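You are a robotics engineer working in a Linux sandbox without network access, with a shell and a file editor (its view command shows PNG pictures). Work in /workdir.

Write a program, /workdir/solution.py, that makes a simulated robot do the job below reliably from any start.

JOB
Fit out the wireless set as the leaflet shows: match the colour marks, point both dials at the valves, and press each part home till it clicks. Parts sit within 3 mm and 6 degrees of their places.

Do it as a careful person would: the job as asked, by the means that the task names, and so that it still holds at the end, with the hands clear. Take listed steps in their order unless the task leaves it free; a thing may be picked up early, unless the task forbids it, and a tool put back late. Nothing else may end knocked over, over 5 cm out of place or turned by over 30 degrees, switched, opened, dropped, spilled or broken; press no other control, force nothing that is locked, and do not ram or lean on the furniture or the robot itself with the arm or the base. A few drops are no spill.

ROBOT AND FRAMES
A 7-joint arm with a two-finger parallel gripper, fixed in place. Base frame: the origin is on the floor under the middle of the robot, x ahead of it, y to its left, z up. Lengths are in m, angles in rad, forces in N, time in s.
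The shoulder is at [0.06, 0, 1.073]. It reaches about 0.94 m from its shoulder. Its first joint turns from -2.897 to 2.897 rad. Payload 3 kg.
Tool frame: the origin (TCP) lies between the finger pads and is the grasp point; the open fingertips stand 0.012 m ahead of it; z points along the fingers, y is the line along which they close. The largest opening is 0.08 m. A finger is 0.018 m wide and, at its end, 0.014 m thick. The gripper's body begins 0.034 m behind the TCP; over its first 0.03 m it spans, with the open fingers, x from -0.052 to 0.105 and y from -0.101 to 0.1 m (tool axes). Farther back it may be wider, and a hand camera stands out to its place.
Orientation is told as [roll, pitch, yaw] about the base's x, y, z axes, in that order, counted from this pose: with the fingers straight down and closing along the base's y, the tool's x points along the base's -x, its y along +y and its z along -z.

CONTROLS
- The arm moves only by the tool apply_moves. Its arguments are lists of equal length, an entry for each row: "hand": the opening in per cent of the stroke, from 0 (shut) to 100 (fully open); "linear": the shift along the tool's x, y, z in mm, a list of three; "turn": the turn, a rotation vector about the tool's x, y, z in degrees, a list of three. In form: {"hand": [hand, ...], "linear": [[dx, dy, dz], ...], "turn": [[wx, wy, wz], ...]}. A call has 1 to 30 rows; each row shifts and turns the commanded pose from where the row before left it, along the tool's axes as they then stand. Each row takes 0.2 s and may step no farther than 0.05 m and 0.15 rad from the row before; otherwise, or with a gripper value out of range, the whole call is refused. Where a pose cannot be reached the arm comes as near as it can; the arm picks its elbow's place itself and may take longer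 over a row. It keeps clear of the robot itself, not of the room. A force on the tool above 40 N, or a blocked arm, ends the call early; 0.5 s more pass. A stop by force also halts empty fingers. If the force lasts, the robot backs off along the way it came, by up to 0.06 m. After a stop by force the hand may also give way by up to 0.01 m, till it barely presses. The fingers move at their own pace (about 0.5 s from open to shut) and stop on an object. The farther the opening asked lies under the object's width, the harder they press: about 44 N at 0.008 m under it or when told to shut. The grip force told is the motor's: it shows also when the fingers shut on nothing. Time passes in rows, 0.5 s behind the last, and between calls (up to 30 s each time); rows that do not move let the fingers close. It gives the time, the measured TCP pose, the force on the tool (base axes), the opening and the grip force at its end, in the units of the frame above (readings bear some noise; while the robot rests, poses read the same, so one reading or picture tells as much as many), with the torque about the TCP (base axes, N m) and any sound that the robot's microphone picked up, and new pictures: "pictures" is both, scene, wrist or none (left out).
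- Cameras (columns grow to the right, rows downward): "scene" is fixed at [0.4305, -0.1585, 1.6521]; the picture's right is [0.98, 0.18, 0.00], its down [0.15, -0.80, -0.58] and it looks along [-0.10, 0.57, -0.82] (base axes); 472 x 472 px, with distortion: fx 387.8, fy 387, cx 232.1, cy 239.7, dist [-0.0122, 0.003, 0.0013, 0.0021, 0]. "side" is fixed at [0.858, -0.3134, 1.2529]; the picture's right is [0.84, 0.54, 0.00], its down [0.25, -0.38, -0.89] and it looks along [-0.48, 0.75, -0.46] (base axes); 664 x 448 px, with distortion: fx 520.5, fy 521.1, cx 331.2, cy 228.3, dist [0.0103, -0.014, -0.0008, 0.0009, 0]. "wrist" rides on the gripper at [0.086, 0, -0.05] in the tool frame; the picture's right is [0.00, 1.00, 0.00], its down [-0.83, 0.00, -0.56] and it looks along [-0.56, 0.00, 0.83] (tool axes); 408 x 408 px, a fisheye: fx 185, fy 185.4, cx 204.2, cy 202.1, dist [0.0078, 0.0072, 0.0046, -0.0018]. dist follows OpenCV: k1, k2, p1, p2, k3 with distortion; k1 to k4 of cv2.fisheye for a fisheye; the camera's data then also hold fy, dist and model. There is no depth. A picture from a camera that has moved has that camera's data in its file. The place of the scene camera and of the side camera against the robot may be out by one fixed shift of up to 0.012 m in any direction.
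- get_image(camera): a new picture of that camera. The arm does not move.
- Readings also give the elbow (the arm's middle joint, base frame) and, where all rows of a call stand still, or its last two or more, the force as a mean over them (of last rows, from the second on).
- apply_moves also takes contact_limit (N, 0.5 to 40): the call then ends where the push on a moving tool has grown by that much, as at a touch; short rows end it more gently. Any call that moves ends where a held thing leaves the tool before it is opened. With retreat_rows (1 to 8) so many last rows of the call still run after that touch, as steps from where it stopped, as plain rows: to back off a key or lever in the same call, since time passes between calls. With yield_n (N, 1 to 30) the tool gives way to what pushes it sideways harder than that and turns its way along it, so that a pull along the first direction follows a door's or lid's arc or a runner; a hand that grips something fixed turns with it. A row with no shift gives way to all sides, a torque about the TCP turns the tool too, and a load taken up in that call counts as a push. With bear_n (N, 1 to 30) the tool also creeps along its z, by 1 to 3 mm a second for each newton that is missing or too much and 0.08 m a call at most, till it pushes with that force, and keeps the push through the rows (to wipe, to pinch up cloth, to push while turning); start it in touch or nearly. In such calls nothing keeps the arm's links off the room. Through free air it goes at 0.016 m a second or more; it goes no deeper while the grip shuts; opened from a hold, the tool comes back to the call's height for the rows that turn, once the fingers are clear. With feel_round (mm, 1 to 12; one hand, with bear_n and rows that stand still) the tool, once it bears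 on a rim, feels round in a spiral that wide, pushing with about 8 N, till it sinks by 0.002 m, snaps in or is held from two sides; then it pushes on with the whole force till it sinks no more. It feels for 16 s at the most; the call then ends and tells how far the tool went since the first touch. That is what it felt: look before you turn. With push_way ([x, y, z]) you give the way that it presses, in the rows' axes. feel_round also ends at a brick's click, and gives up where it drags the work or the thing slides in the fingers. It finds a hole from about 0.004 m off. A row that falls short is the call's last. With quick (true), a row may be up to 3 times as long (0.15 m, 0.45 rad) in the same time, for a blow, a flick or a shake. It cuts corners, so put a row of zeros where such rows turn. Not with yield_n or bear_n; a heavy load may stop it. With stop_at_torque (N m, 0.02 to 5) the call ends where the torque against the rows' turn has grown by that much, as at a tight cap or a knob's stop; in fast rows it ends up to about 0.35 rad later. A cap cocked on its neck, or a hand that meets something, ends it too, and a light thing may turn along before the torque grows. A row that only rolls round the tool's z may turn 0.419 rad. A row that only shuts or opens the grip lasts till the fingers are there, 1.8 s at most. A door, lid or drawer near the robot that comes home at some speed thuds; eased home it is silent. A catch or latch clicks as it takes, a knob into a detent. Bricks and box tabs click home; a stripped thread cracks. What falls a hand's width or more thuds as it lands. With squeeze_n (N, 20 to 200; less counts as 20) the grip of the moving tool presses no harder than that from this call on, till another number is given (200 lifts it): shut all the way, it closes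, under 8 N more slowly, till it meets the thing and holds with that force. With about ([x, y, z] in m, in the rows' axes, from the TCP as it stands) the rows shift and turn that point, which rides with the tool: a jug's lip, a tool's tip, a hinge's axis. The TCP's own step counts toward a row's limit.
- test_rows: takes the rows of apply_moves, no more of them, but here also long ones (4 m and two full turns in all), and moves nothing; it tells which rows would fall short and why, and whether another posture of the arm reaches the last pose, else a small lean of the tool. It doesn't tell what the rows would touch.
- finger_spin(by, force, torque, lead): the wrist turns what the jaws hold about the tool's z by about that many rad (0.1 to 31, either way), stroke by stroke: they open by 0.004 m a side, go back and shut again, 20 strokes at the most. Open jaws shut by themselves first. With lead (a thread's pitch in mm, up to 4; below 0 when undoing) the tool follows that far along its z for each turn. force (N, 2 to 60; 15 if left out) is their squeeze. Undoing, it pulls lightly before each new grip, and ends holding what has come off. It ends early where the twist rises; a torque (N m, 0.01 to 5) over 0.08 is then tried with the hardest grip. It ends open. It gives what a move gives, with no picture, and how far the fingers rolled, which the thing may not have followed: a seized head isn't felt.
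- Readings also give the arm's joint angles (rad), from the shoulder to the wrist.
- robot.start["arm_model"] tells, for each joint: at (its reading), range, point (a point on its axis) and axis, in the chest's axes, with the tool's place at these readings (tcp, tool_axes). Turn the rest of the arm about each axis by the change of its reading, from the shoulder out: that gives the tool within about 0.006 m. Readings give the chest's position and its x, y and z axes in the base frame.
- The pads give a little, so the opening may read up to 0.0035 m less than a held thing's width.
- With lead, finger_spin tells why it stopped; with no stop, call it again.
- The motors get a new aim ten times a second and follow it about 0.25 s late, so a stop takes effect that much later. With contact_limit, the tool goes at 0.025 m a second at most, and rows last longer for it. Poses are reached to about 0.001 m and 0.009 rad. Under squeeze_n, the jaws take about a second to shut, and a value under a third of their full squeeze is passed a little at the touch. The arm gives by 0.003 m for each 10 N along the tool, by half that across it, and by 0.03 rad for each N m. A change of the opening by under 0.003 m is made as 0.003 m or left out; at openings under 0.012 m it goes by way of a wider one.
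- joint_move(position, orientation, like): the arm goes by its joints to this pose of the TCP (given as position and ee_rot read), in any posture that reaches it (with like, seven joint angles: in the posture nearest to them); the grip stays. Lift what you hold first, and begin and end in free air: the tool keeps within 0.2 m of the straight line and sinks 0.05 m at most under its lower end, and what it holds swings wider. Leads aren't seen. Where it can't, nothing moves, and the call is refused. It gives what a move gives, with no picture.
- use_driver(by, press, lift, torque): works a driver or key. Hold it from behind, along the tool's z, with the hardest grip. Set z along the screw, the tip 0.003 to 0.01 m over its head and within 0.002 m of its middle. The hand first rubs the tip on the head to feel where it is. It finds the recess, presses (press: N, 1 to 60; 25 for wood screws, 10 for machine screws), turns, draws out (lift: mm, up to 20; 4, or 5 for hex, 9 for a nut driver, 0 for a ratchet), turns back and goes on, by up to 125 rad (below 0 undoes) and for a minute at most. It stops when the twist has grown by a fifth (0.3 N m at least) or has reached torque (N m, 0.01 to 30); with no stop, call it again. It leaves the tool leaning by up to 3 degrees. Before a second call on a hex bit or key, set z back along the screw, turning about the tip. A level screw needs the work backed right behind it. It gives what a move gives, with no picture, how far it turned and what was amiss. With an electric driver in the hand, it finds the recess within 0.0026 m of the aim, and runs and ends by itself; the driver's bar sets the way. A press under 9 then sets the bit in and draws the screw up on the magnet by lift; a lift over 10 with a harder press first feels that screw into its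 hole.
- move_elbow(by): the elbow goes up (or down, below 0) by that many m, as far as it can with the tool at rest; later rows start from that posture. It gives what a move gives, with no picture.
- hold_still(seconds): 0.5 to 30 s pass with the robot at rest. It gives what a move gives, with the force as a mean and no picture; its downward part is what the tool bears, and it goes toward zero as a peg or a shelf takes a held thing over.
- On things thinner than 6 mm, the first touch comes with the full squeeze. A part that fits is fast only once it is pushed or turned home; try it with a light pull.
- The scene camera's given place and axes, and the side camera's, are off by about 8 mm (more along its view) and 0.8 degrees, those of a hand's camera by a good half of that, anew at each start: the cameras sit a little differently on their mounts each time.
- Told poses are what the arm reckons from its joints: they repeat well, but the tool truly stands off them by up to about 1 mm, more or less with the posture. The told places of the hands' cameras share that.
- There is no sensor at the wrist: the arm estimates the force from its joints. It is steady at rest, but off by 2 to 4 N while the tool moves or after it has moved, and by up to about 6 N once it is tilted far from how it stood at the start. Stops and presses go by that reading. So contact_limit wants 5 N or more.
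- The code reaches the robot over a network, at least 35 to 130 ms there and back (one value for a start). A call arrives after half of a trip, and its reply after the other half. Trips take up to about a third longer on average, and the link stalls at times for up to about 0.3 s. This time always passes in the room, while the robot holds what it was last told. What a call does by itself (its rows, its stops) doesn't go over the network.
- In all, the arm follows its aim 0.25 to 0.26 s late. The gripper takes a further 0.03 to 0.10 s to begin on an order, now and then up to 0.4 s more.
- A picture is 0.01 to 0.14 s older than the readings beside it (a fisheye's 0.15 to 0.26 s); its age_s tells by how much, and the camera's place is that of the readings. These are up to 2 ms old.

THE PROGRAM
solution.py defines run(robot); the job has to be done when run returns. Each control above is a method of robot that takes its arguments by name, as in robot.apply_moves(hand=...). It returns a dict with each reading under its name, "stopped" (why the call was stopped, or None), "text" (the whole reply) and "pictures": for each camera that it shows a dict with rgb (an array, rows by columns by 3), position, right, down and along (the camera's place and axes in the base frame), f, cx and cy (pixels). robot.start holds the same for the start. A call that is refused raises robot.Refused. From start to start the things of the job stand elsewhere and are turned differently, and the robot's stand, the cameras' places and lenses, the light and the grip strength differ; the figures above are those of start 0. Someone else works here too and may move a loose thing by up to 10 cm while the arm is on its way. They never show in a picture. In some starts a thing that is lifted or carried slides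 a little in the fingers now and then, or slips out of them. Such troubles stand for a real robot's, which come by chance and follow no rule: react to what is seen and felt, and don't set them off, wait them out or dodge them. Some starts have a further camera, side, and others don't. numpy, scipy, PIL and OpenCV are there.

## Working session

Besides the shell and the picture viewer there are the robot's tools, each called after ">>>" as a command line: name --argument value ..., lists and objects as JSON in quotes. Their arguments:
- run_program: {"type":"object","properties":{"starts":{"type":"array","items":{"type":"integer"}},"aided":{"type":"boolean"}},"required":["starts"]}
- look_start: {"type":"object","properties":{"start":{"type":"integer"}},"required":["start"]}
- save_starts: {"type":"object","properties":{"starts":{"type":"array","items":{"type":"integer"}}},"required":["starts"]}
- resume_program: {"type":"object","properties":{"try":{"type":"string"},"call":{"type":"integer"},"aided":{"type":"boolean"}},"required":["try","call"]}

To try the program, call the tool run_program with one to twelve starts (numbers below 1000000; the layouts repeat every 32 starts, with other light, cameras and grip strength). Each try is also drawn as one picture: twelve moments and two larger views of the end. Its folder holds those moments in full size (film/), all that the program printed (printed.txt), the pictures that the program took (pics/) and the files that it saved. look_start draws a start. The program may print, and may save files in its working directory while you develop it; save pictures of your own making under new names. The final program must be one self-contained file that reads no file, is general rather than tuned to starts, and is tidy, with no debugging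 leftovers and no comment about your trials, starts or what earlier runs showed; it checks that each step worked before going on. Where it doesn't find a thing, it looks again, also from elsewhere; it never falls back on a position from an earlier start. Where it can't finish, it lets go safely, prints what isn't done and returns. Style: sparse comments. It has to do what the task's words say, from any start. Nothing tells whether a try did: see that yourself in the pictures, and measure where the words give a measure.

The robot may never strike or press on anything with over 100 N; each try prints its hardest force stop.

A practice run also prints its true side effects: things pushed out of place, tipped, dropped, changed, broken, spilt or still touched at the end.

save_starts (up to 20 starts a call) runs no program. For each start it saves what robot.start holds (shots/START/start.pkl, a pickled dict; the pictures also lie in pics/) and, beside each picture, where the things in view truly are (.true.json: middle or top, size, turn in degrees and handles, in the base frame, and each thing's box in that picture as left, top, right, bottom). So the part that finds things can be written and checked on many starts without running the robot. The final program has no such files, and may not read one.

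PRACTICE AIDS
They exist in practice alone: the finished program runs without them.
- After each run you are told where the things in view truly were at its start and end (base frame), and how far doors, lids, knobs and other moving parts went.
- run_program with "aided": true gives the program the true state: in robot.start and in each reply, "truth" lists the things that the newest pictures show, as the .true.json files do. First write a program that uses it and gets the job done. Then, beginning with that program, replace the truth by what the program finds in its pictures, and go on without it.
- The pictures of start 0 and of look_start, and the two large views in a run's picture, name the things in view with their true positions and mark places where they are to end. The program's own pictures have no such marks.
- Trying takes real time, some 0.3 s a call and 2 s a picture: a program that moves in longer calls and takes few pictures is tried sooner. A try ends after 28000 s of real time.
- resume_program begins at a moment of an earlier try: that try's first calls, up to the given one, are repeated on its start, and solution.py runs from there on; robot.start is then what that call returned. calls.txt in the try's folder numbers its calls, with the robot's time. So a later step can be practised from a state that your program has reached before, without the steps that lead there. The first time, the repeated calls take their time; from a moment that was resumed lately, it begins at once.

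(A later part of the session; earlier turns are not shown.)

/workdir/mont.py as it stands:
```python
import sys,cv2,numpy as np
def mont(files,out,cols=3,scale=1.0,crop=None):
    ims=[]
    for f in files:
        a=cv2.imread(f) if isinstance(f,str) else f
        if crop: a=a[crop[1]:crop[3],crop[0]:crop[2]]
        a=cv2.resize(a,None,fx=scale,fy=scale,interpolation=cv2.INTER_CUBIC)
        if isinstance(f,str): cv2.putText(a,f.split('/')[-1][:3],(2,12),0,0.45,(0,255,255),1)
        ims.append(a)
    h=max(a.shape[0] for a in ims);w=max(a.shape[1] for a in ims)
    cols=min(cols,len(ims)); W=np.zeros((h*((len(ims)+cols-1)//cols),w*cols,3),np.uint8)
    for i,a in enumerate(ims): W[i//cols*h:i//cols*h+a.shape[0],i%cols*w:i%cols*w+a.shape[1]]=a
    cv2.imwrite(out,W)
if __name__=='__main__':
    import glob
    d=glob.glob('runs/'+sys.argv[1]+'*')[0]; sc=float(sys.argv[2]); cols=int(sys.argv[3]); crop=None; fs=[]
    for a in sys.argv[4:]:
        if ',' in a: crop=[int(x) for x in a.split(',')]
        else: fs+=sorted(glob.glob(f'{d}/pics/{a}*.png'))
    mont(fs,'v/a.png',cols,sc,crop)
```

```bash
cd /workdir; awk '$1<=476' runs/017_start4/log.txt | grep -v "travel\|PLAN\|recheck\|inspect\|closed\|survey\|relocate" | cut -c1-170 | sed -n 1,140p
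```

```text
  55  325   >> stopped in row 1: the force on the tool passed its limit at 40 N (the readings are from after the stop); the commanded pose is now the measured one [] [ 1.
  55  325 gripped 20.1 24.0 [ 0.   0.3 -0.2] [ 1.2 -0.5  0.7]
  61  376 align knob 0.32 d [ 0.8 -0.   1.2] [-0.   0.1  0. ] set 0.74 [ 0.3 -0.1 -0.2] model ERR [1.1 0.1 1.1] tilt 0/0 fit ERR [ 0.4  0.1 -0.1] tilt 0/0
  65  400 try [0. 0. 0.] -5.74 [ 0.3 -0.7 -0.2]
  66  406 press 4.86 [-0.3 -1.5 -0.7] [-0.1  0.2 -0. ]
  67  412 press 3.46 [ 0.8 -1.5  1.8] [0.2 0.6 0.6]
  68  418 press 3.36 [-0.5 -0.2  4.7] [0.3 0.4 2.5]
  69  422 press 3.36 [-0.8 -1.1  8.1] [0.5 0.5 4.5]
  70  428 press 3.36 [-2.6 -1.5 12. ] [0.8 0.7 6.5]
  71  434 press 3.36 [-2.5 -0.8 15.3] [1.3 1.2 8.5]
  72  441 press 3.36 [-3.8 -1.2 17.3] [ 1.8  1.4 10.4]
  73  446 press 3.26 [-2.1 -0.5 19.6] [ 2.5  1.6 11.9]
  74  452 press 3.26 [-2.9 -1.  21.4] [ 2.9  1.7 13.2]
  75  458 press 3.16 [-1.5  0.5 22.6] [ 3.5  1.8 14.1]
  76  464   >> None ['heard: snap'] [-1.5  0.5 22.6] w 20.1
  76  464 press 2.26 [-1.5  0.5 22.6] [ 3.4  1.7 14.2]
  89  510 gripped 20.1 24.0 [ 0.4  1.  -0.4] [-0.2  0.1 -0.7]
  95  548 align knob 0.72 d [ 0.2 -0.1 -0.1] [0.1 1.  0. ] set 0.78 [-0.1  0.   0. ] model ERR [ 0.4 -0.5 -0.3] tilt 0/1 fit ERR [ 0.4 -0.5 -0.2] tilt 1/1
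  99  570 try [0. 0. 0.] -6.06 [ 1.1  0.5 -0.5]
 100  574 press 3.84 [ 1.6  0.4 -0.2] [ 0.4  0.1 -0.5]
 101  578 press 2.94 [0.8 1.3 3.2] [ 0.  -0.   0.6]
 102  585 press 2.84 [0.  1.2 6.7] [ 0.4 -0.3  2.5]
 103  590 press 2.94 [-2.9  0.4 11.2] [0.8 0.1 4.6]
 104  596 press 2.84 [-1.6  0.3 14.4] [1.3 0.1 6.5]
 105  601 press 2.84 [-2.8  0.  16.3] [ 1.7 -0.   8.5]
 106  607 press 2.74 [-2.8 -1.5 19.8] [ 2.1  0.1 10.2]
 107  614   >> None ['heard: snap'] [-1.4 -0.5 20.3] w 20.1
 107  614 press 1.64 [-1.4 -0.5 20.3] [ 2.3 -0.  10.3]
 117  652 gripped 20.1 24.0 [ 0.1 -0.4 -0. ] [0.7 0.4 1.8]
 123  687 align knob 0.81 d [ 0.5 -0.1  0.4] [0.1 0.7 0. ] set 0.81 [ 0.1 -0.1 -0.4] model ERR [-0.  -0.4 -0.1] tilt 0/1 fit ERR [-0.4 -0.1 -0.3] tilt 1/1
 125  700 try [0. 0. 0.] -5.6 [2.2 0.1 0.4]
 126  705 press 4.5 [ 1.2 -1.3  0.4] [-0.   0.2 -0. ]
 127  711 press 3.1 [-0.2  0.5  3.1] [ 0.4 -0.1  0.6]
 128  718 press 3.0 [-2.1  0.1  7.5] [ 0.5 -0.1  2.5]
 129  724 press 2.9 [-2.   1.3 11.2] [ 1.  -0.1  4.4]
 130  730 press 2.8 [-2.2  0.3 14.8] [ 1.4 -0.3  6.3]
 131  735 press 2.8 [-3.8 -0.1 19.1] [ 1.8 -0.2  8.3]
 132  740 press 2.7 [-1.6  0.7 19.9] [ 2.6 -0.2  9.5]
 133  746   >> None ['heard: snap'] [-2.   0.6 20.5] w 20.1
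 133  746 press 2.0 [-2.   0.6 20.5] [ 2.3 -0.4 10. ]
 144  792 gripped 30.9 32.0 [-0.1  0.2 -0. ] [ 1.6 -0.1  0.3]
 150  825 align dial 0.32 d [-0.2 -0.2 -0.1] [ 0.3 -0.6  0.2] set 0.72 [-0.5  0.1 -0.1] model ERR [-0.9  0.2 -0.2] tilt 0/0 fit ERR [-0.9  0.  -0.1] tilt 1/0
 154  846 try [0. 0. 0.] -5.79 [ 1.7  0.6 -0.2]
 155  850 press 4.31 [ 0.2  0.3 -1.2] [-0.3 -0.4  0. ]
 156  855 press 3.11 [1.7 0.8 1.7] [ 0.1 -0.2  0.8]
 157  858 press 2.91 [-1.8 -1.1  6.9] [ 0.  -0.3  2.6]
 158  864 press 2.91 [-1.7 -0.5  9.7] [ 0.4 -0.1  4.6]
 159  870 press 2.91 [-1.2 -1.7 11.3] [0.7 0.  6.6]
 160  875 press 2.81 [-0.6 -0.9 14. ] [0.9 0.4 8.5]
 161  879 press 2.71 [-2.5 -1.7 18. ] [ 0.9  0.3 10.4]
 162  884   >> None ['heard: snap'] [-4.9 -3.  20.1] w 30.9
 162  884 press 1.61 [-4.9 -3.  20.1] [ 1.1  0.2 10.8]
 175  927 gripped 30.9 32.0 [ 0.2 -0.5 -0.5] [-1.1  0.5 -0.3]
 181  958 align dial 0.59 d [-1.2  0.2 -1. ] [ 0.  -0.3 -1. ] set 0.76 [ 0.2  0.7 -0.4] model ERR [ 0.7 -1.6 -0.2] tilt 0/0 fit ERR [-0.1 -0.5  0.4] tilt 0/0
 185  977 try [0. 0. 0.] -5.3 [ 0.2  0.1 -1.7]
 186  982 press 4.7 [ 0.4 -0.7 -1.2] [ 0.1 -0.1  0.2]
 187  988 press 3.8 [ 0.2 -0.3  2.2] [ 0.2 -0.   1.3]
 188  994 press 3.6 [-0.3 -1.   6.4] [ 0.4 -0.1  3.1]
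 189  999 press 3.5 [-2.8 -1.4 10.7] [ 0.4 -0.1  5. ]
 190 1004 press 3.4 [-0.4 -1.4 11.7] [0.9 0.1 6.9]
 191 1008 press 3.3 [-3.4 -1.1 15.8] [1.  0.  8.8]
 192 1014   >> None ['heard: snap'] [-1.  -2.6 17.7] w 30.9
 192 1014 press 2.2 [-1.  -2.6 17.7] [ 1.6 -0.   9.6]
 205 1059 gripped 33.7 34.0 [-0.9 -0.3 -0.3] [1.3 0.9 1.2]
 211 1103 align detector 0.61 d [-1.  -0.1 -0.5] [ 0.  -1.5  0.1] set 0.56 [ 0.5  1.5 -0.1] model ERR [ 0.  -0.6 -1.2] tilt 0/1 fit ERR [ 0.2 -0.4 -0.1] tilt 1/1
 214 1119 try [0. 0. 0.] -4.74 [ 2.8 -0.5  1.8]
 215 1123 press 5.86 [ 0.2 -1.2 -0.6] [ 0.2 -0.4 -0.8]
 216 1128 press 5.26 [0.8 1.2 0.9] [-0.  -0.3  0.6]
 217 1132 press 4.66 [0.  1.4 3.9] [ 0.3 -0.5  2. ]
 218 1137 press 4.56 [-0.9  1.2  6.4] [ 0.6 -0.6  3.9]
 219 1143 press 4.46 [-1.3  0.5  9.7] [ 0.6 -0.6  5.8]
 220 1148 press 4.46 [-3.2 -0.1 13.4] [ 0.7 -0.6  7.8]
 221 1154   >> None ['heard: snap'] [-3.7  0.1 15.3] w 33.7
 221 1154 press 3.16 [-3.7  0.1 15.3] [ 0.7 -0.8  8.5]
 238 1208 gripped 33.3 34.0 [-0.3 -0.6 -0.2] [0.3 0.  1.7]
 244 1241 align link 0.25 d [-0.1 -0.3 -0.1] [ 0.5  0.4 -0.2] set 0.49 [ 0.6 -0.   0.3] model ERR [-0.2  0.7 -1.6] tilt 0/0 fit ERR [ 0.1  0.7 -1.5] tilt 1/0
 244 1241 TROUBLE the part or the set is not where it should be
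 248 1281 put [-0.2 -0.   0.2] [1.3 0.5 0.9]
 317 1532 gripped 33.3 34.0 [-0.1 -0.1 -0.1] [0.1 1.4 0. ]
 323 1565 align link 0.26 d [ 0.6 -0.4  0. ] [ 0.5  0.9 -0.3] set 0.58 [0.4 1.1 0.2] model ERR [-0.1 -0.6  0. ] tilt 0/0 fit ERR [ 0.3 -0.9 -0.4] tilt 1/0
 323 1565 TROUBLE the part or the set is not where it should be
 327 1594 put [0.2 0.3 0.2] [-0.1  0.8 -0.5]
 398 1817 gripped 33.3 34.0 [ 0.4 -0.2 -0.2] [ 0.9  0.6 -0.9]
 404 1842 align link 0.32 d [ 0.4 -0.2 -0.3] [ 0.4  1.  -0.1] set 0.52 [0.2 0.6 0.4] model ERR [-0.1 -0.4 -0.1] tilt 0/0 fit ERR [ 0.1 -0.8 -0.2] tilt 1/0
 406 1851 try [0. 0. 0.] -4.91 [3.4 0.9 3.2]
 407 1855 press 7.39 [ 0.6 -0.3  1.3] [ 0.1 -0.5  0.4]
 408 1859 press 5.49 [1.  0.7 1.5] [-0.2 -0.5  0.5]
 409 1864 press 3.49 [0.4 0.  1. ] [ 0.5 -0.4  0.5]
 410 1869 press 3.29 [0.4 0.3 4. ] [ 0.2 -0.4  2.3]
 411 1872 press 3.19 [-2.  -0.7  8.4] [ 0.6 -0.4  4.2]
 412 1876 press 3.19 [-2.1  0.6 12. ] [ 1.  -0.4  6.2]
 413 1879 press 3.09 [-1.9 -0.4 15.5] [ 1.4 -0.5  8.1]
 414 1882 press 2.99 [-2.4 -0.5 17.4] [ 1.8 -0.5  9.9]
 415 1885   >> None ['heard: snap'] [-3.9  0.5 21.2] w 33.3
 415 1885 press 2.29 [-3.9  0.5 21.2] [ 1.6 -0.6 10.8]
 445 1961 gripped 33.3 34.0 [ 0.3 -0.2  0.5] [-1.2  1.4  0.9]
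 451 1985 put [0.2 0.  0. ] [-0.1 -0.7  1.2]
 466 2018 gripped 33.3 34.0 [-0.3  0.7  0.2] [0.5 3.1 1.1]
 472 2055 align link 0.32 d [ 0.7 -0.1 -0.4] [ 0.1  1.7 -0. ] set 0.57 [ 0.2  0.2 -0.2] model ERR [ 0.4  0.4 -0.2] tilt 0/0 fit ERR [ 0.5 -0.2 -0.4] tilt 2/0
 476 2068 try [0. 0. 0.] -4.11 [ 2.2 -0.3  3.6]
```

```bash
cd /workdir; grep -n "PLAN fit \(silver\|blue\|orange\)" runs/017_start4/log.txt | head -30 | cut -c1-150; sed -n 1,12p runs/017_start4/calls.txt | cut -c1-250; sed -n 48,80p runs/017_start4/calls.txt | cut -c1-120
```

```text
463:1329 5535 PLAN fit silver [-271. -107.   66.] -> [-124.   71.] c0.0 (az-123 ln15 cam-15) (az-75 ln15 cam-15)
467:1337 5559 PLAN fit silver [-272. -107.   65.] -> [-124.   71.] c0.0 (az-89 ln15 cam-15) (az-75 ln15 cam-15)
499:1502 6114 PLAN fit silver [  -5. -194.   58.] -> [-124.   71.] c0.0 (az61 ln15 cam-15) (az-75 ln15 cam-15)
532:1648 6710 PLAN fit silver [-281.  -28.   66.] -> [-124.   71.] c0.0 (az-45 ln15 cam-15) (az-75 ln15 cam-15)
564:1788 7438 PLAN fit silver [  -6. -194.   58.] -> [-124.   71.] c0.1 (az-178 ln25 cam+25) (az-90 ln25 cam+25)
597:1923 8014 PLAN fit silver [ -62. -212.   58.] -> [-124.   71.] c0.0 (az108 ln15 cam-15) (az-75 ln15 cam-15)
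601:1929 8068 PLAN fit silver [ -62. -212.   58.] -> [-124.   71.] c0.0 (az64 ln15 cam-15) (az-75 ln15 cam-15)
628:2032 8541 PLAN fit blue [-218.  -48.   67.] -> [-62.  71.] c0.0 (az-98 ln10 cam-10) (az-90 ln10 cam-10)
660:2174 9153 PLAN fit blue [ -43. -201.   59.] -> [-62.  71.] c0.0 (az102 ln10 cam-10) (az-90 ln10 cam-10)
693:2310 9854 PLAN fit blue [-206. -312.   59.] -> [-62.  71.] c0.0 (az85 ln10 cam-10) (az-90 ln10 cam-10)
726:2450 10582 PLAN fit blue [ -40. -207.   59.] -> [-62.  71.] c0.0 (az110 ln10 cam-10) (az-90 ln10 cam-10)
759:2583 11210 PLAN fit blue [-202. -318.   60.] -> [-62.  71.] c0.0 (az87 ln10 cam-10) (az-90 ln10 cam-10)
786:2686 11780 PLAN fit silver [-298. -279.   20.] -> [-0. 71.] c1.2 (az-104 ln54 cam+54) (az-90 ln30 cam-30)
810:2763 12116 PLAN fit orange [-344.   -8.   67.] -> [62. 71.] c0.2 (az-20 ln55 cam+55) (az-45 ln55 cam+55)
814:2771 12138 PLAN fit orange [-345.   -8.   65.] -> [62. 71.] c0.2 (az-14 ln55 cam+55) (az-45 ln55 cam+55)
830:2802 12252 PLAN fit silver [  59. -204.   19.] -> [124.  71.] c0.5 (az-165 ln19 cam+19) (az-30 ln65 cam-65)
836:2815 12282 PLAN fit silver [  59. -204.   20.] -> [124.  71.] c0.5 (az-165 ln19 cam+19) (az-30 ln65 cam-65)
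842:2828 12306 PLAN fit silver [  59. -204.   20.] -> [124.  71.] c1.3 (az-165 ln44 cam+44) (az-45 ln40 cam-40)
848:2841 12330 PLAN fit silver [  59. -204.   19.] -> [124.  71.] c3.5 (az-165 ln19 cam+19) (az-30 ln65 cam-65)
854:2854 12363 PLAN fit silver [  59. -203.   19.] -> [124.  71.] c4.2 (az-129 ln24 cam-18) (az-45 ln65 cam+65)
860:2866 12398 PLAN fit silver [  59. -204.   19.] -> [124.  71.] c4.5 (az-165 ln44 cam+44) (az-45 ln40 cam-40)
897:2945 12646 PLAN fit silver [-188. -282.   19.] -> [124.  71.] c0.0 (az120 ln44 cam+44) (az-45 ln40 cam-40)
929:3111 13405 PLAN fit silver [ -11. -196.   58.] -> [124.  71.] c0.0 (az20 ln15 cam-15) (az-45 ln15 cam-15)
933:3117 13450 PLAN fit silver [ -11. -196.   57.] -> [124.  71.] c0.0 (az101 ln15 cam-15) (az-45 ln15 cam-15)
1 6.4 s joint_move
2 7.2 s apply_moves
3 7.3 s get_image
4 9.6 s joint_move
5 10.4 s apply_moves
6 10.5 s get_image
7 14.1 s joint_move
8 14.9 s apply_moves
9 15.0 s get_image
10 21.5 s joint_move
11 22.2 s apply_moves
12 22.3 s get_image
48 64.3 s get_image
49 95.3 s apply_moves
50 100.3 s joint_move
51 101.3 s apply_moves
52 101.3 s get_image
53 102.8 s apply_moves
54 104.4 s apply_moves
55 105.4 s apply_moves
56 105.5 s get_image
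57 106.7 s apply_moves
58 107.8 s apply_moves
59 113.0 s joint_move
60 114.4 s apply_moves
61 114.5 s get_image
62 116.0 s apply_moves
63 117.0 s apply_moves
64 118.0 s apply_moves
65 119.8 s apply_moves
66 120.7 s apply_moves
67 121.7 s apply_moves
68 122.7 s apply_moves
69 123.7 s apply_moves
70 124.7 s apply_moves
71 125.6 s apply_moves
72 126.6 s apply_moves
73 127.6 s apply_moves
74 128.6 s apply_moves
75 129.6 s apply_moves
76 130.6 s apply_moves
77 131.5 s apply_moves
78 132.5 s apply_moves
79 133.7 s apply_moves
80 135.3 s apply_moves
```

```bash
cd /workdir; sed -n '463,475p;786,830p;897,960p' runs/017_start4/log.txt | grep -v travel| cut -c1-190
```

```text
1329 5535 PLAN fit silver [-271. -107.   66.] -> [-124.   71.] c0.0 (az-123 ln15 cam-15) (az-75 ln15 cam-15)
1337 5558 inspect silver 0.57 moved [ 0.1  0.1 -1. ] 0.0 ERR [-0.4 -0.7  0.6] tilt 0/0
1337 5559 PLAN fit silver [-272. -107.   65.] -> [-124.   71.] c0.0 (az-89 ln15 cam-15) (az-75 ln15 cam-15)
1342 5572 recheck silver 0.49 moved [0.3 0.2 0.4] 0.45 ERR [-0.2 -0.5  1. ] tilt 0/0
1347 5584 gripped 38.4 40.0 [ 0.  -0.3 -0.7] [-1.1 -1.2 -0.3]
1348 5585 closed 0.68 d [-0.8 -0.3 -0. ] [ 0.2 -0.6 -0. ] model ERR [-0.2 -0.6  0. ] tilt 1/0
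1353 5607 align silver 0.73 d [-1.1 -0.5  0.1] [ 0.4 -0.9 -0.1] set 0.61 [ 0.2  0.3 -0.2] model ERR [-0.3  0.3  0.6] tilt 0/0 fit ERR [0.1 0.2 0.9] tilt 1/0
1355 5622 try [0. 0. 0.] -0.44 [-1.9 -1.   8. ]
1360 5639 try [-0. -2.  0.] -0.04 [-1.1  0.9  6.9]
2686 11780 PLAN fit silver [-298. -279.   20.] -> [-0. 71.] c1.2 (az-104 ln54 cam+54) (az-90 ln30 cam-30)
2691 11799 recheck silver 0.91 moved [ 0.3 -0.8 -0. ] 0.03 ERR [-0.3 -1.2 -0.1] tilt 84/84
2696 11812 gripped 38.8 40.0 [ 0.2  0.  -0.5] [ 0.4 -0.3 -1. ]
2697 11814 closed 0.7 d [ 0.5 -0.8 -0.1] [ 0.6  0.1 -0.3] model ERR [-1.3 -0.2 -0.1] tilt 84/84
2702 11844 align silver 0.46 d [ 0.3  0.1 -0.3] [-0.   0.3  0. ] set 0.36 [0.7 0.2 0.1] model ERR [0.9 0.3 1. ] tilt 0/1 fit ERR [0.7 0.3 1. ] tilt 0/1
2704 11856 try [0. 0. 0.] -2.35 [0.5 1.  6.7]
2708 11878 try [-0. -2.  0.] -0.65 [0.9 1.3 6.3]
2713 11901 try [ 1.7 -1.   0. ] -1.05 [0.  0.1 5.3]
2718 11928 try [1.7 1.  0. ] -1.05 [ 0.3 -2.9  5.4]
2723 11949 try [ 0.  2. -0.] -1.45 [ 1.3 -3.3  4.5]
2728 11971 try [-1.7  1.  -0. ] -1.25 [ 1.3 -3.   5.8]
2733 11994 try [-1.7 -1.  -0. ] -1.35 [-0.5  0.7  5.2]
2738 12016 try [-0.  -3.8  0. ] 2.35 [-3.  -1.7 13.6]
2743 12039 try [ 1.9 -3.3  0. ] 2.45 [-1.3 -1.  15.3]
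2748 12059 try [ 3.3 -1.9  0. ] -2.05 [1.  1.9 4.9]
2753 12077 try [ 3.8 -0.   0. ] -1.85 [ 1.8 -3.7  6. ]
2756 12090 try [3.3 1.9 0. ] -4.15 [-0.6 -5.8  9.9]
2757 12093 press 5.65 [-0.7 -4.3 12. ] [-0.2 -1.1  2.3]
2758 12097 press 5.15 [-0.6 -3.4 14.8] [-0.1 -0.4  3.8]
2759 12101 press 5.05 [-0.9 -3.1 16. ] [0.3 0.5 5.7]
2760 12105   >> None ['heard: snap'] [ 0.9 -2.6 12.9] w 38.1
2760 12105 press 1.55 [ 0.9 -2.6 12.9] [-0.3  1.1  4.1]
2763 12116 PLAN fit orange [-344.   -8.   67.] -> [62. 71.] c0.2 (az-20 ln55 cam+55) (az-45 ln55 cam+55)
2771 12137 inspect orange 0.6 moved [-0.1  0.6 -1.6] 0.0 ERR [-0.6  0.2  0.8] tilt 0/0
2771 12138 PLAN fit orange [-345.   -8.   65.] -> [62. 71.] c0.2 (az-14 ln55 cam+55) (az-45 ln55 cam+55)
2776 12151 recheck orange 0.76 moved [-0.7  0.2 -0.4] 0.19 ERR [-1.4  0.4  0.4] tilt 0/0
2779 12160 gripped 38.1 40.0 [-0.3 -0.  -0.3] [-0.1  1.1  2.8]
2780 12161 closed 0.51 d [ 0.2 -0.2 -1.5] [ 0.1 -1.   0. ] model ERR [-0.3  0.4 -0.5] tilt 0/1
2785 12184 align orange 0.53 d [-0.4 -0.1  0. ] [ 0.   0.7 -0.1] set 0.63 [0.4 0.5 0.3] model ERR [-0.4  0.5  0.1] tilt 0/1 fit ERR [-1.   0.1 -0.3] tilt 1/1
2788 12201 try [0. 0. 0.] -2.54 [-0.8  1.8  9.2]
2793 12220 try [-0. -2.  0.] -3.54 [-1.1  3.3  4.9]
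2794 12224 press 6.96 [-1.2  2.7  7.8] [-0.5  1.3  4.2]
2795 12228 press 6.16 [-2.1  2.8 10.3] [-0.1  0.8  5.4]
2796 12232 press 5.76 [-1.1  1.8 11.6] [0.1 0.3 7. ]
2797 12237 press 5.36 [-2.   1.1 14.9] [0.7 0.1 8.6]
2798 12241 press 5.06 [ 0.5  0.6 17.3] [ 0.9 -0.1 10.3]
2799 12245   >> None ['heard: snap'] [ 2.   1.3 12.7] w 38.1
2799 12245 press 1.26 [ 2.   1.3 12.7] [1.  0.  8.1]
2802 12252 PLAN fit silver [  59. -204.   19.] -> [124.  71.] c0.5 (az-165 ln19 cam+19) (az-30 ln65 cam-65)
2945 12646 PLAN fit silver [-188. -282.   19.] -> [124.  71.] c0.0 (az120 ln44 cam+44) (az-45 ln40 cam-40)
2950 12664 recheck silver 0.88 moved [0.8 0.9 0.1] 1.16 ERR [-0.8  0.2 -0.1] tilt 84/84
2955 12677 gripped 38.1 40.0 [ 0.1 -0.2  0.9] [-0.3 -1.3 -0.9]
2956 12678 closed 0.65 d [ 0.2  0.3 -0.7] [-0.2  0.3  0.2] model ERR [ 0.3  0.  -0.1] tilt 84/84
2961 12706 align silver 0.5 d [-1.1 -0.1 -0.8] [ 0.  -0.2 -0. ] set 0.64 [ 0.3  1.8 -0.1] model ERR [0.1 0.4 0.1] tilt 0/0 fit ERR [0.3 0.5 1.4] tilt 0/0
2963 12719 try [0. 0. 0.] -1.7 [ 3.2 -0.2  6.4]
2966 12737 try [-0. -2.  0.] -2.0 [-0.6 -0.3  5.3]
2969 12754 try [ 1.7 -1.   0. ] -1.7 [0.6 2.6 6.2]
2974 12782 try [1.7 1.  0. ] -2.0 [1.2 1.6 6.5]
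2979 12809 try [ 0.  2. -0.] -1.8 [4.5 1.2 5.1]
2984 12833 try [-1.7  1.  -0. ] -1.5 [ 5.6 -1.1  6.7]
2989 12859 try [-1.7 -1.  -0. ] -1.8 [1.4 0.3 6.6]
2994 12890 try [-0.  -3.8  0. ] -0.3 [-2.4  5.8  9.7]
2999 12919 try [ 1.9 -3.3  0. ] 0.2 [-6.   4.7 10.2]
3004 12946 try [ 3.3 -1.9  0. ] -2.2 [-4.   4.9  5.9]
3008 12970 try [ 3.8 -0.   0. ] -0.6 [-3.6  3.9  8.8]
3013 12999 try [3.3 1.9 0. ] -2.3 [2.5 0.2 6.2]
3018 13027 try [1.9 3.3 0. ] -2.2 [ 3.7 -1.8  6.8]
3023 13055 try [ 0.   3.8 -0. ] 0.1 [ 6.2 -1.   8.8]
3028 13086 try [-1.9  3.3 -0. ] 4.0 [-2.8  1.1 15. ]
3033 13117 try [-3.3  1.9 -0. ] 3.6 [ 1.8 -0.1 16.1]
3038 13146 try [-3.8  0.  -0. ] 3.5 [-3.3  2.8 18.4]
3043 13173 try [-3.3 -1.9 -0. ] 3.2 [-1.4  0.8 16.6]
3048 13198 try [-1.9 -3.3 -0. ] 3.0 [-2.2  2.6 14. ]
3049 13204 TROUBLE the socket was not found
3054 13230 put [ 0.2 -0.2  1.5] [-1.6  0.3  5.5]
3090 13293 relocate 0.56 [-0.2 -0.3  0. ] [ 0. -0.  0.]
3111 13404 survey 17 gre(-14,5)45 red(-122,5)53 blu(128,-447)69 sil(-303,30)61 sil(-11,-196)59
3111 13405 PLAN fit silver [ -11. -196.   58.] -> [124.  71.] c0.0 (az20 ln15 cam-15) (az-45 ln15 cam-15)
3117 13449 inspect silver 0.59 moved [ 0.7  0.  -1.2] 0.0 ERR [0.1 0.  0.3] tilt 0/0
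3117 13450 PLAN fit silver [ -11. -196.   57.] -> [124.  71.] c0.0 (az101 ln15 cam-15) (az-45 ln15 cam-15)
3121 13464 recheck silver 0.61 moved [-1.7  0.3  0.2] 0.5 ERR [-1.5  0.3  0.5] tilt 0/0
3124 13472 gripped 38.4 40.0 [-0.2  0.2 -0.4] [ 0.8 -1.   1.4]
3125 13473 closed 0.68 d [-1.1 -0.8 -0.3] [ 0.6 -0.7 -0.1] model ERR [-1.4 -0.9 -0.5] tilt 1/0
3130 13494 align silver 0.62 d [-1.2 -0.1 -0.3] [ 0.1 -0.9 -0. ] set 0.64 [0.7 1.5 0.3] model ERR [ 0.5  1.1 -1.1] tilt 0/1 fit ERR [ 0.9  1.4 -0.5] tilt 1/1
3134 13514 try [0. 0. 0.] -2.96 [-1.1  0.9  4. ]
3135 13518 press 7.74 [-1.9  0.7  5.7] [ 0.6 -0.1  4.8]
3136 13521 press 7.34 [0.3 0.3 8.4] [ 0.6 -0.2  6.4]
3137 13524 press 6.84 [-1.2 -0.7 11.5] [ 0.7 -0.7  7.9]
3138 13528 press 6.54 [-3.3 -1.  12.7] [ 1.  -0.6  9.6]
3139 13531 press 6.04 [-3.3 -0.2 16. ] [ 1.5 -0.4 11.1]
3140 13533 press 5.74 [-1.5 -0.5 17.3] [ 2.  -0.3 12.6]
3141 13536   >> None ['heard: snap'] [ 2.4  0.7 12.8] w 38.1
3141 13536 press 2.14 [ 2.4  0.7 12.8] [ 2.3  0.1 10.7]
3145 13544 DONE 12 unclicked []
```

```bash
cd /workdir; awk '$1>=1337 && $1<=1470' runs/017_start4/log.txt | grep -v travel| cut -c1-150 | head -40;  awk '$1>=820 && $1<=1330' runs/017_start4/log.txt | grep -v "travel\|try \|relocate\|survey"| cut -c1-190 | tail -75
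```

```text
1337 5558 inspect silver 0.57 moved [ 0.1  0.1 -1. ] 0.0 ERR [-0.4 -0.7  0.6] tilt 0/0
1337 5559 PLAN fit silver [-272. -107.   65.] -> [-124.   71.] c0.0 (az-89 ln15 cam-15) (az-75 ln15 cam-15)
1342 5572 recheck silver 0.49 moved [0.3 0.2 0.4] 0.45 ERR [-0.2 -0.5  1. ] tilt 0/0
1347 5584 gripped 38.4 40.0 [ 0.  -0.3 -0.7] [-1.1 -1.2 -0.3]
1348 5585 closed 0.68 d [-0.8 -0.3 -0. ] [ 0.2 -0.6 -0. ] model ERR [-0.2 -0.6  0. ] tilt 1/0
1353 5607 align silver 0.73 d [-1.1 -0.5  0.1] [ 0.4 -0.9 -0.1] set 0.61 [ 0.2  0.3 -0.2] model ERR [-0.3  0.3  0.6] tilt 0/0 fit ERR [0.1 0.2 0.9] ti
1355 5622 try [0. 0. 0.] -0.44 [-1.9 -1.   8. ]
1360 5639 try [-0. -2.  0.] -0.04 [-1.1  0.9  6.9]
1363 5652 try [ 1.7 -1.   0. ] -0.34 [0.1 1.9 7.4]
1368 5671 try [1.7 1.  0. ] -0.44 [ 0.  -2.7  8.4]
1371 5683 try [ 0.  2. -0.] -0.34 [ 2.6 -2.7  6.4]
1376 5699 try [-1.7  1.  -0. ] -1.94 [ 1.9 -2.   5.3]
1381 5716 try [-1.7 -1.  -0. ] -0.34 [0.1 1.  7.2]
1384 5727 try [-0.  -3.8  0. ] -0.34 [-3.1  0.4  8. ]
1389 5744 try [ 1.9 -3.3  0. ] 3.66 [-3.4 -1.3 13.6]
1394 5762 try [ 3.3 -1.9  0. ] -0.54 [-2.  -0.4  8.2]
1399 5778 try [ 3.8 -0.   0. ] -2.04 [-2.  -2.1  5. ]
1404 5795 try [3.3 1.9 0. ] -2.14 [ 0.4 -3.3  5.3]
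1409 5815 try [1.9 3.3 0. ] -0.34 [ 2.3 -4.3  7.2]
1414 5832 try [ 0.   3.8 -0. ] 3.46 [-0.7 -0.7 13.4]
1419 5846 try [-1.9  3.3 -0. ] 3.46 [-0.3 -2.1 12.3]
1424 5860 try [-3.3  1.9 -0. ] 3.36 [-1.2 -1.9 13.2]
1429 5875 try [-3.8  0.  -0. ] 3.26 [ 1.2 -1.3 12.6]
1434 5890 try [-3.3 -1.9 -0. ] 3.16 [ 0.  -1.8 12.2]
1439 5902 try [-1.9 -3.3 -0. ] 3.56 [-0.6 -0.9 10.5]
1440 5904 TROUBLE the socket was not found
1445 5921 put [-0.2  0.2  2.2] [-2.2 -0.6  5.1]
 998 4420 press 0.16 [-2.9 -0.7 18.9] [ 0.8 -0.7  9.1]
 999 4422 press 0.06 [-3.1  0.7 22.8] [ 1.1 -0.6 10.4]
1000 4424 press -0.04 [-1.   0.6 22.3] [ 1.7 -0.8 11.3]
1010 4440   >> stopped in row 1: the force on the tool changed by as much as was asked; the commanded pose now lies on the row's line, as far along as the tool got [] [-0.4 -0.9  1.6] w 0.0
1011 4442 press 4.23 [-0.2  0.   3.6] [-0.7  0.   1.9]
1012 4444 press 4.33 [ 1.3 -1.1  6.5] [-0.1  0.2  4. ]
1013 4446 press 4.23 [ 0.3 -1.   9.1] [0.1 0.2 5.9]
1014 4448 press 4.13 [-0.4 -1.9 12. ] [0.7 0.4 7.8]
1015 4450 press 4.03 [-0.3 -1.6 15.4] [0.9 0.5 9.7]
1016 4453 press 4.03 [-0.4 -1.1 18.6] [ 1.9  0.8 11.7]
1017 4455   >> None ['heard: snap'] [-6.2 -1.6 21.3] w 0.0
1017 4455 press 3.13 [-6.2 -1.6 21.3] [-0.   0.5 12.8]
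1018 4457 pressed True [-0.5 -0.3  0. ]
1019 4461 PLAN stage green [356.  95.   8.] -> [-172. -292.] c5.4 (az-50 ln30 cam+30) (az-150 ln30 cam+30)
1025 4473 recheck green 0.43 moved [-0.   0.4  0. ] 33.86 ERR [-4.1  6.9 -0.1] tilt 90/90
1033 4489 inspect green 0.7 moved [0.8 0.6 0.1] 0.69 ERR [-0.5  0.6 -0.1] tilt 90/90
1033 4492 PLAN stage green [355.  96.   8.] -> [-172. -292.] c5.4 (az-49 ln30 cam+30) (az-150 ln30 cam+30)
1037 4503 recheck green 0.52 moved [-0.8 -0.  -0. ] 27.53 ERR [-3.8  5.6 -0.1] tilt 90/90
1037 4506 PLAN stage green [355.  95.   8.] -> [-174. -290.] c5.2 (az-107 ln10 cam+10) (az-165 ln10 cam+10)
1042 4519 recheck green 0.54 moved [0.2 0.1 0. ] 8.03 ERR [-3.9  7.4 -0.1] tilt 90/90
1044 4522   >> stopped in row 1: the force on the tool changed by as much as was asked; the commanded pose now lies on the row's line, as far along as the tool got [] [0.2 0.8 1.9] w 71.1
1044 4522 missed [  3.3  -0.  -13.1] [0.2 0.8 1.9]
1053 4535 inspect green 0.71 moved [ 1.3 -0.6  0. ] 35.44 ERR [-0.8  0.1 -0.1] tilt 90/90
1053 4537 PLAN stage green [355.  97.   8.] -> [-172. -292.] c7.4 (az-49 ln30 cam+30) (az-150 ln30 cam+30)
1057 4550 recheck green 0.5 moved [-1.1  0.  -0. ] 34.01 ERR [-4.7  6.5 -0.1] tilt 90/90
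1065 4565 inspect green 0.71 moved [-0.2 -0.1  1.5] 1.83 ERR [-1.   0.   1.3] tilt 89/90
1065 4567 PLAN stage green [356.  96.   9.] -> [-178. -287.] c7.4 (az-65 ln10 cam-10) (az-111 ln9 cam-9)
1069 4576 recheck green 0.76 moved [ 0.1  0.1 -1.5] 1.81 ERR [-0.9  0.  -0.1] tilt 90/90
1069 4579 PLAN stage green [355.  96.   8.] -> [-178. -287.] c7.6 (az-140 ln20 cam+20) (az165 ln20 cam+20)
1074 4589 recheck green 0.5 moved [-0.3  0.5  0. ] 26.45 ERR [-3.7  5.5 -0.1] tilt 90/90
1074 4592 PLAN stage green [355.  96.   8.] -> [-172. -292.] c7.3 (az-91 ln10 cam+10) (az-165 ln10 cam+10)
1079 4601 recheck green 0.52 moved [-0.2 -0.2  0. ] 16.39 ERR [-4.3  8.6 -0.1] tilt 90/90
1079 4604 PLAN stage green [355.  96.   8.] -> [-171. -294.] c7.3 (az-92 ln10 cam+10) (az-165 ln10 cam+10)
1083 4612 recheck green 0.52 moved [-0.2  0.2  0. ] 1.27 ERR [-4.5  8.5 -0.1] tilt 90/90
1086 4619 gripped 49.3 49.71 [ 0.2 -0.2  0.2] [ 0.2 -0.6  0.1]
1087 4620 closed 0.52 d [-0.7  0.8 -1.6] [-0.6  1.  -1.4] model ERR [0.5 5.9 0.2] tilt 90/89
1092 4653   >> stopped in row 2: the force on the tool changed by as much as was asked; the commanded pose now lies on the row's line, as far along as the tool got [] [-0.3 -1.3  1. ] w 49.3
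1092 4653 put [ 0.   0.5 -0.1] [-0.3 -1.3  1. ]
1094 4658 PLAN fit green [-171. -294.    8.] -> [-14.   5.] c1.5 (az15 ln30 cam-30) (az0 ln60 cam+60)
1098 4667 recheck green 0.73 moved [-0.6  4.4  0.2] 30.01 ERR [-0.7  1.7 -0.1] tilt 90/90
1098 4667 PLAN fit green [-176. -294.    8.] -> [-14.   5.] c1.5 (az45 ln30 cam-30) (az0 ln60 cam+60)
1102 4675 recheck green 0.72 moved [-1.  -1.3 -0. ] 1.9 ERR [-1.5  0.6 -0.1] tilt 90/90
1105 4681 gripped 49.0 50.0 [0.3 0.1 0.2] [1.2 0.1 2.6]
1106 4682 closed 0.73 d [ 0.2  0.1 -0.3] [-0.2  0.7  0.1] model ERR [-0.6  0.6 -0. ] tilt 90/90
1111 4702 align green 0.21 d [ 0.1 -0.1  0.2] [ 1.1  0.2 -0.7] set 0.71 [-0.3  0.8 -0.1] model ERR [-0.3 -0.3 -0.9] tilt 0/0 fit ERR [-0.4 -0.2 -0.9] tilt 0/0
1111 4702 TROUBLE the part or the set is not where it should be
1116 4727 put [0.6 0.2 0.6] [-0.4  0.2  3.2]
1152 4816 PLAN fit green [-178. -286.    8.] -> [-14.   5.] c1.5 (az75 ln30 cam-30) (az0 ln60 cam+60)
1156 4861 recheck green 0.75 moved [-2.3  0.9  0. ] 1.59 ERR [-3.1  1.3 -0.1] tilt 90/90
1159 4867 gripped 49.0 50.0 [-0.  -0.1  0.2] [ 0.3 -2.   0.2]
1160 4869 closed 0.83 d [ 1.   0.1 -0.2] [-0.2  0.9  0.1] model ERR [-3.1  1.3 -0.1] tilt 90/90
1165 4892 align green 0.26 d [-0.   0.3  0. ] [-0.7 -0.1  0.1] set 0.72 [-0.   0.7  0. ] model ERR [-0.5 -0.2 -3. ] tilt 0/1 fit ERR [-0.3 -0.2 -3. ] tilt 0/1
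1165 4892 TROUBLE the part or the set is not where it should be
1170 4928 put [ 0.  -0.4  0.4] [-1.1 -2.3  2.5]
1206 5024 PLAN fit green [-177. -285.    8.] -> [-14.   5.] c1.5 (az77 ln30 cam-30) (az0 ln60 cam+60)
1210 5083 recheck green 0.72 moved [-3.3  0.9  0. ] 1.97 ERR [-3.8  0.5 -0.1] tilt 90/90
1213 5092 gripped 49.0 50.0 [-0.3  0.3 -0. ] [ 0.1 -2.6  3.3]
1214 5093 closed 0.39 d [ 1.  -0.1  0. ] [0.1 1.6 0.1] model ERR [-4.   0.3 -0.1] tilt 90/90
1219 5124 align green 0.29 d [-0.   0.3  0. ] [-0.9  0.1  0.2] set 0.71 [-0.2  0.5  0.1] model ERR [ 0.4  0.1 -3.7] tilt 0/2 fit ERR [ 0.6  0.1 -3.8] tilt 0/2
1219 5124 TROUBLE the part or the set is not where it should be
1224 5159 put [0.  0.2 0.1] [ 0.5 -0.6  1.1]
1260 5258 PLAN fit green [-177. -284.    8.] -> [-14.   5.] c1.5 (az73 ln30 cam-30) (az0 ln60 cam+60)
1264 5302 recheck green 0.77 moved [-2.   0.9  0.1] 1.25 ERR [-2.5  0.8 -0.1] tilt 90/90
1269 5309 gripped 49.0 50.0 [ 0.4 -0.5 -0.2] [-1.1  0.1  1.6]
1270 5310 closed 0.76 d [ 0.9 -0.  -0.3] [-0.2  1.2  0.2] model ERR [-2.3  0.3 -0.1] tilt 90/90
1275 5334 align green 0.17 d [0.1 0.1 0. ] [ 0.3  0.3 -0.4] set 0.72 [-0.1  0.6  0.1] model ERR [-0.8 -0.3 -2.2] tilt 0/1 fit ERR [-0.8 -0.3 -2.1] tilt 0/1
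1275 5334 TROUBLE the part or the set is not where it should be
1280 5370 put [-0.  -0.2  0.2] [ 1.6 -0.8  2.2]
1316 5460 PLAN fit green [-177. -286.    8.] -> [-14.   5.] c1.5 (az76 ln30 cam-30) (az0 ln60 cam+60)
1320 5502 recheck green 0.79 moved [-1.2 -0.2  0. ] 1.82 ERR [-1.4  0.2 -0.1] tilt 90/90
1323 5509 gripped 49.0 50.0 [-0.1 -0.2  0.2] [-1.4 -1.8  2. ]
1324 5510 closed 0.8 d [ 0.3 -0.  -0.2] [-0.2  0.6  0.2] model ERR [-1.3  0.4  0. ] tilt 90/90
1329 5532 align green 0.21 d [0.2 0.2 0.3] [ 0.4  0.5 -0.7] set 0.71 [-0.3  0.6  0.1] model ERR [-0.8 -0.5 -1.6] tilt 0/1 fit ERR [-0.8 -0.4 -1.5] tilt 1/1
1329 5532 TROUBLE the part or the set is not where it should be
1329 5535 PLAN fit silver [-271. -107.   66.] -> [-124.   71.] c0.0 (az-123 ln15 cam-15) (az-75 ln15 cam-15)
```

```bash
cd /workdir; ls runs/017_start4/m*align* | wc -l; ls runs/017_start4/m*recheck* | wc -l; python3 -c "
from mont import mont
import cv2
R='runs/017_start4/m%04d_%s.png'
fs=[cv2.imread(R%(n,'align')) for n in (61,150,211,244,323,404,472,557,684,769,1111,1219)]
mont(fs,'v/a.png',4)
fs=[cv2.imread(R%(n,'recheck')) for n in (229,288,367,436,457,496,546,760,1025,1037,1083,1098)]
mont(fs,'v/b.png',4)"
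```

```text
36
67
```

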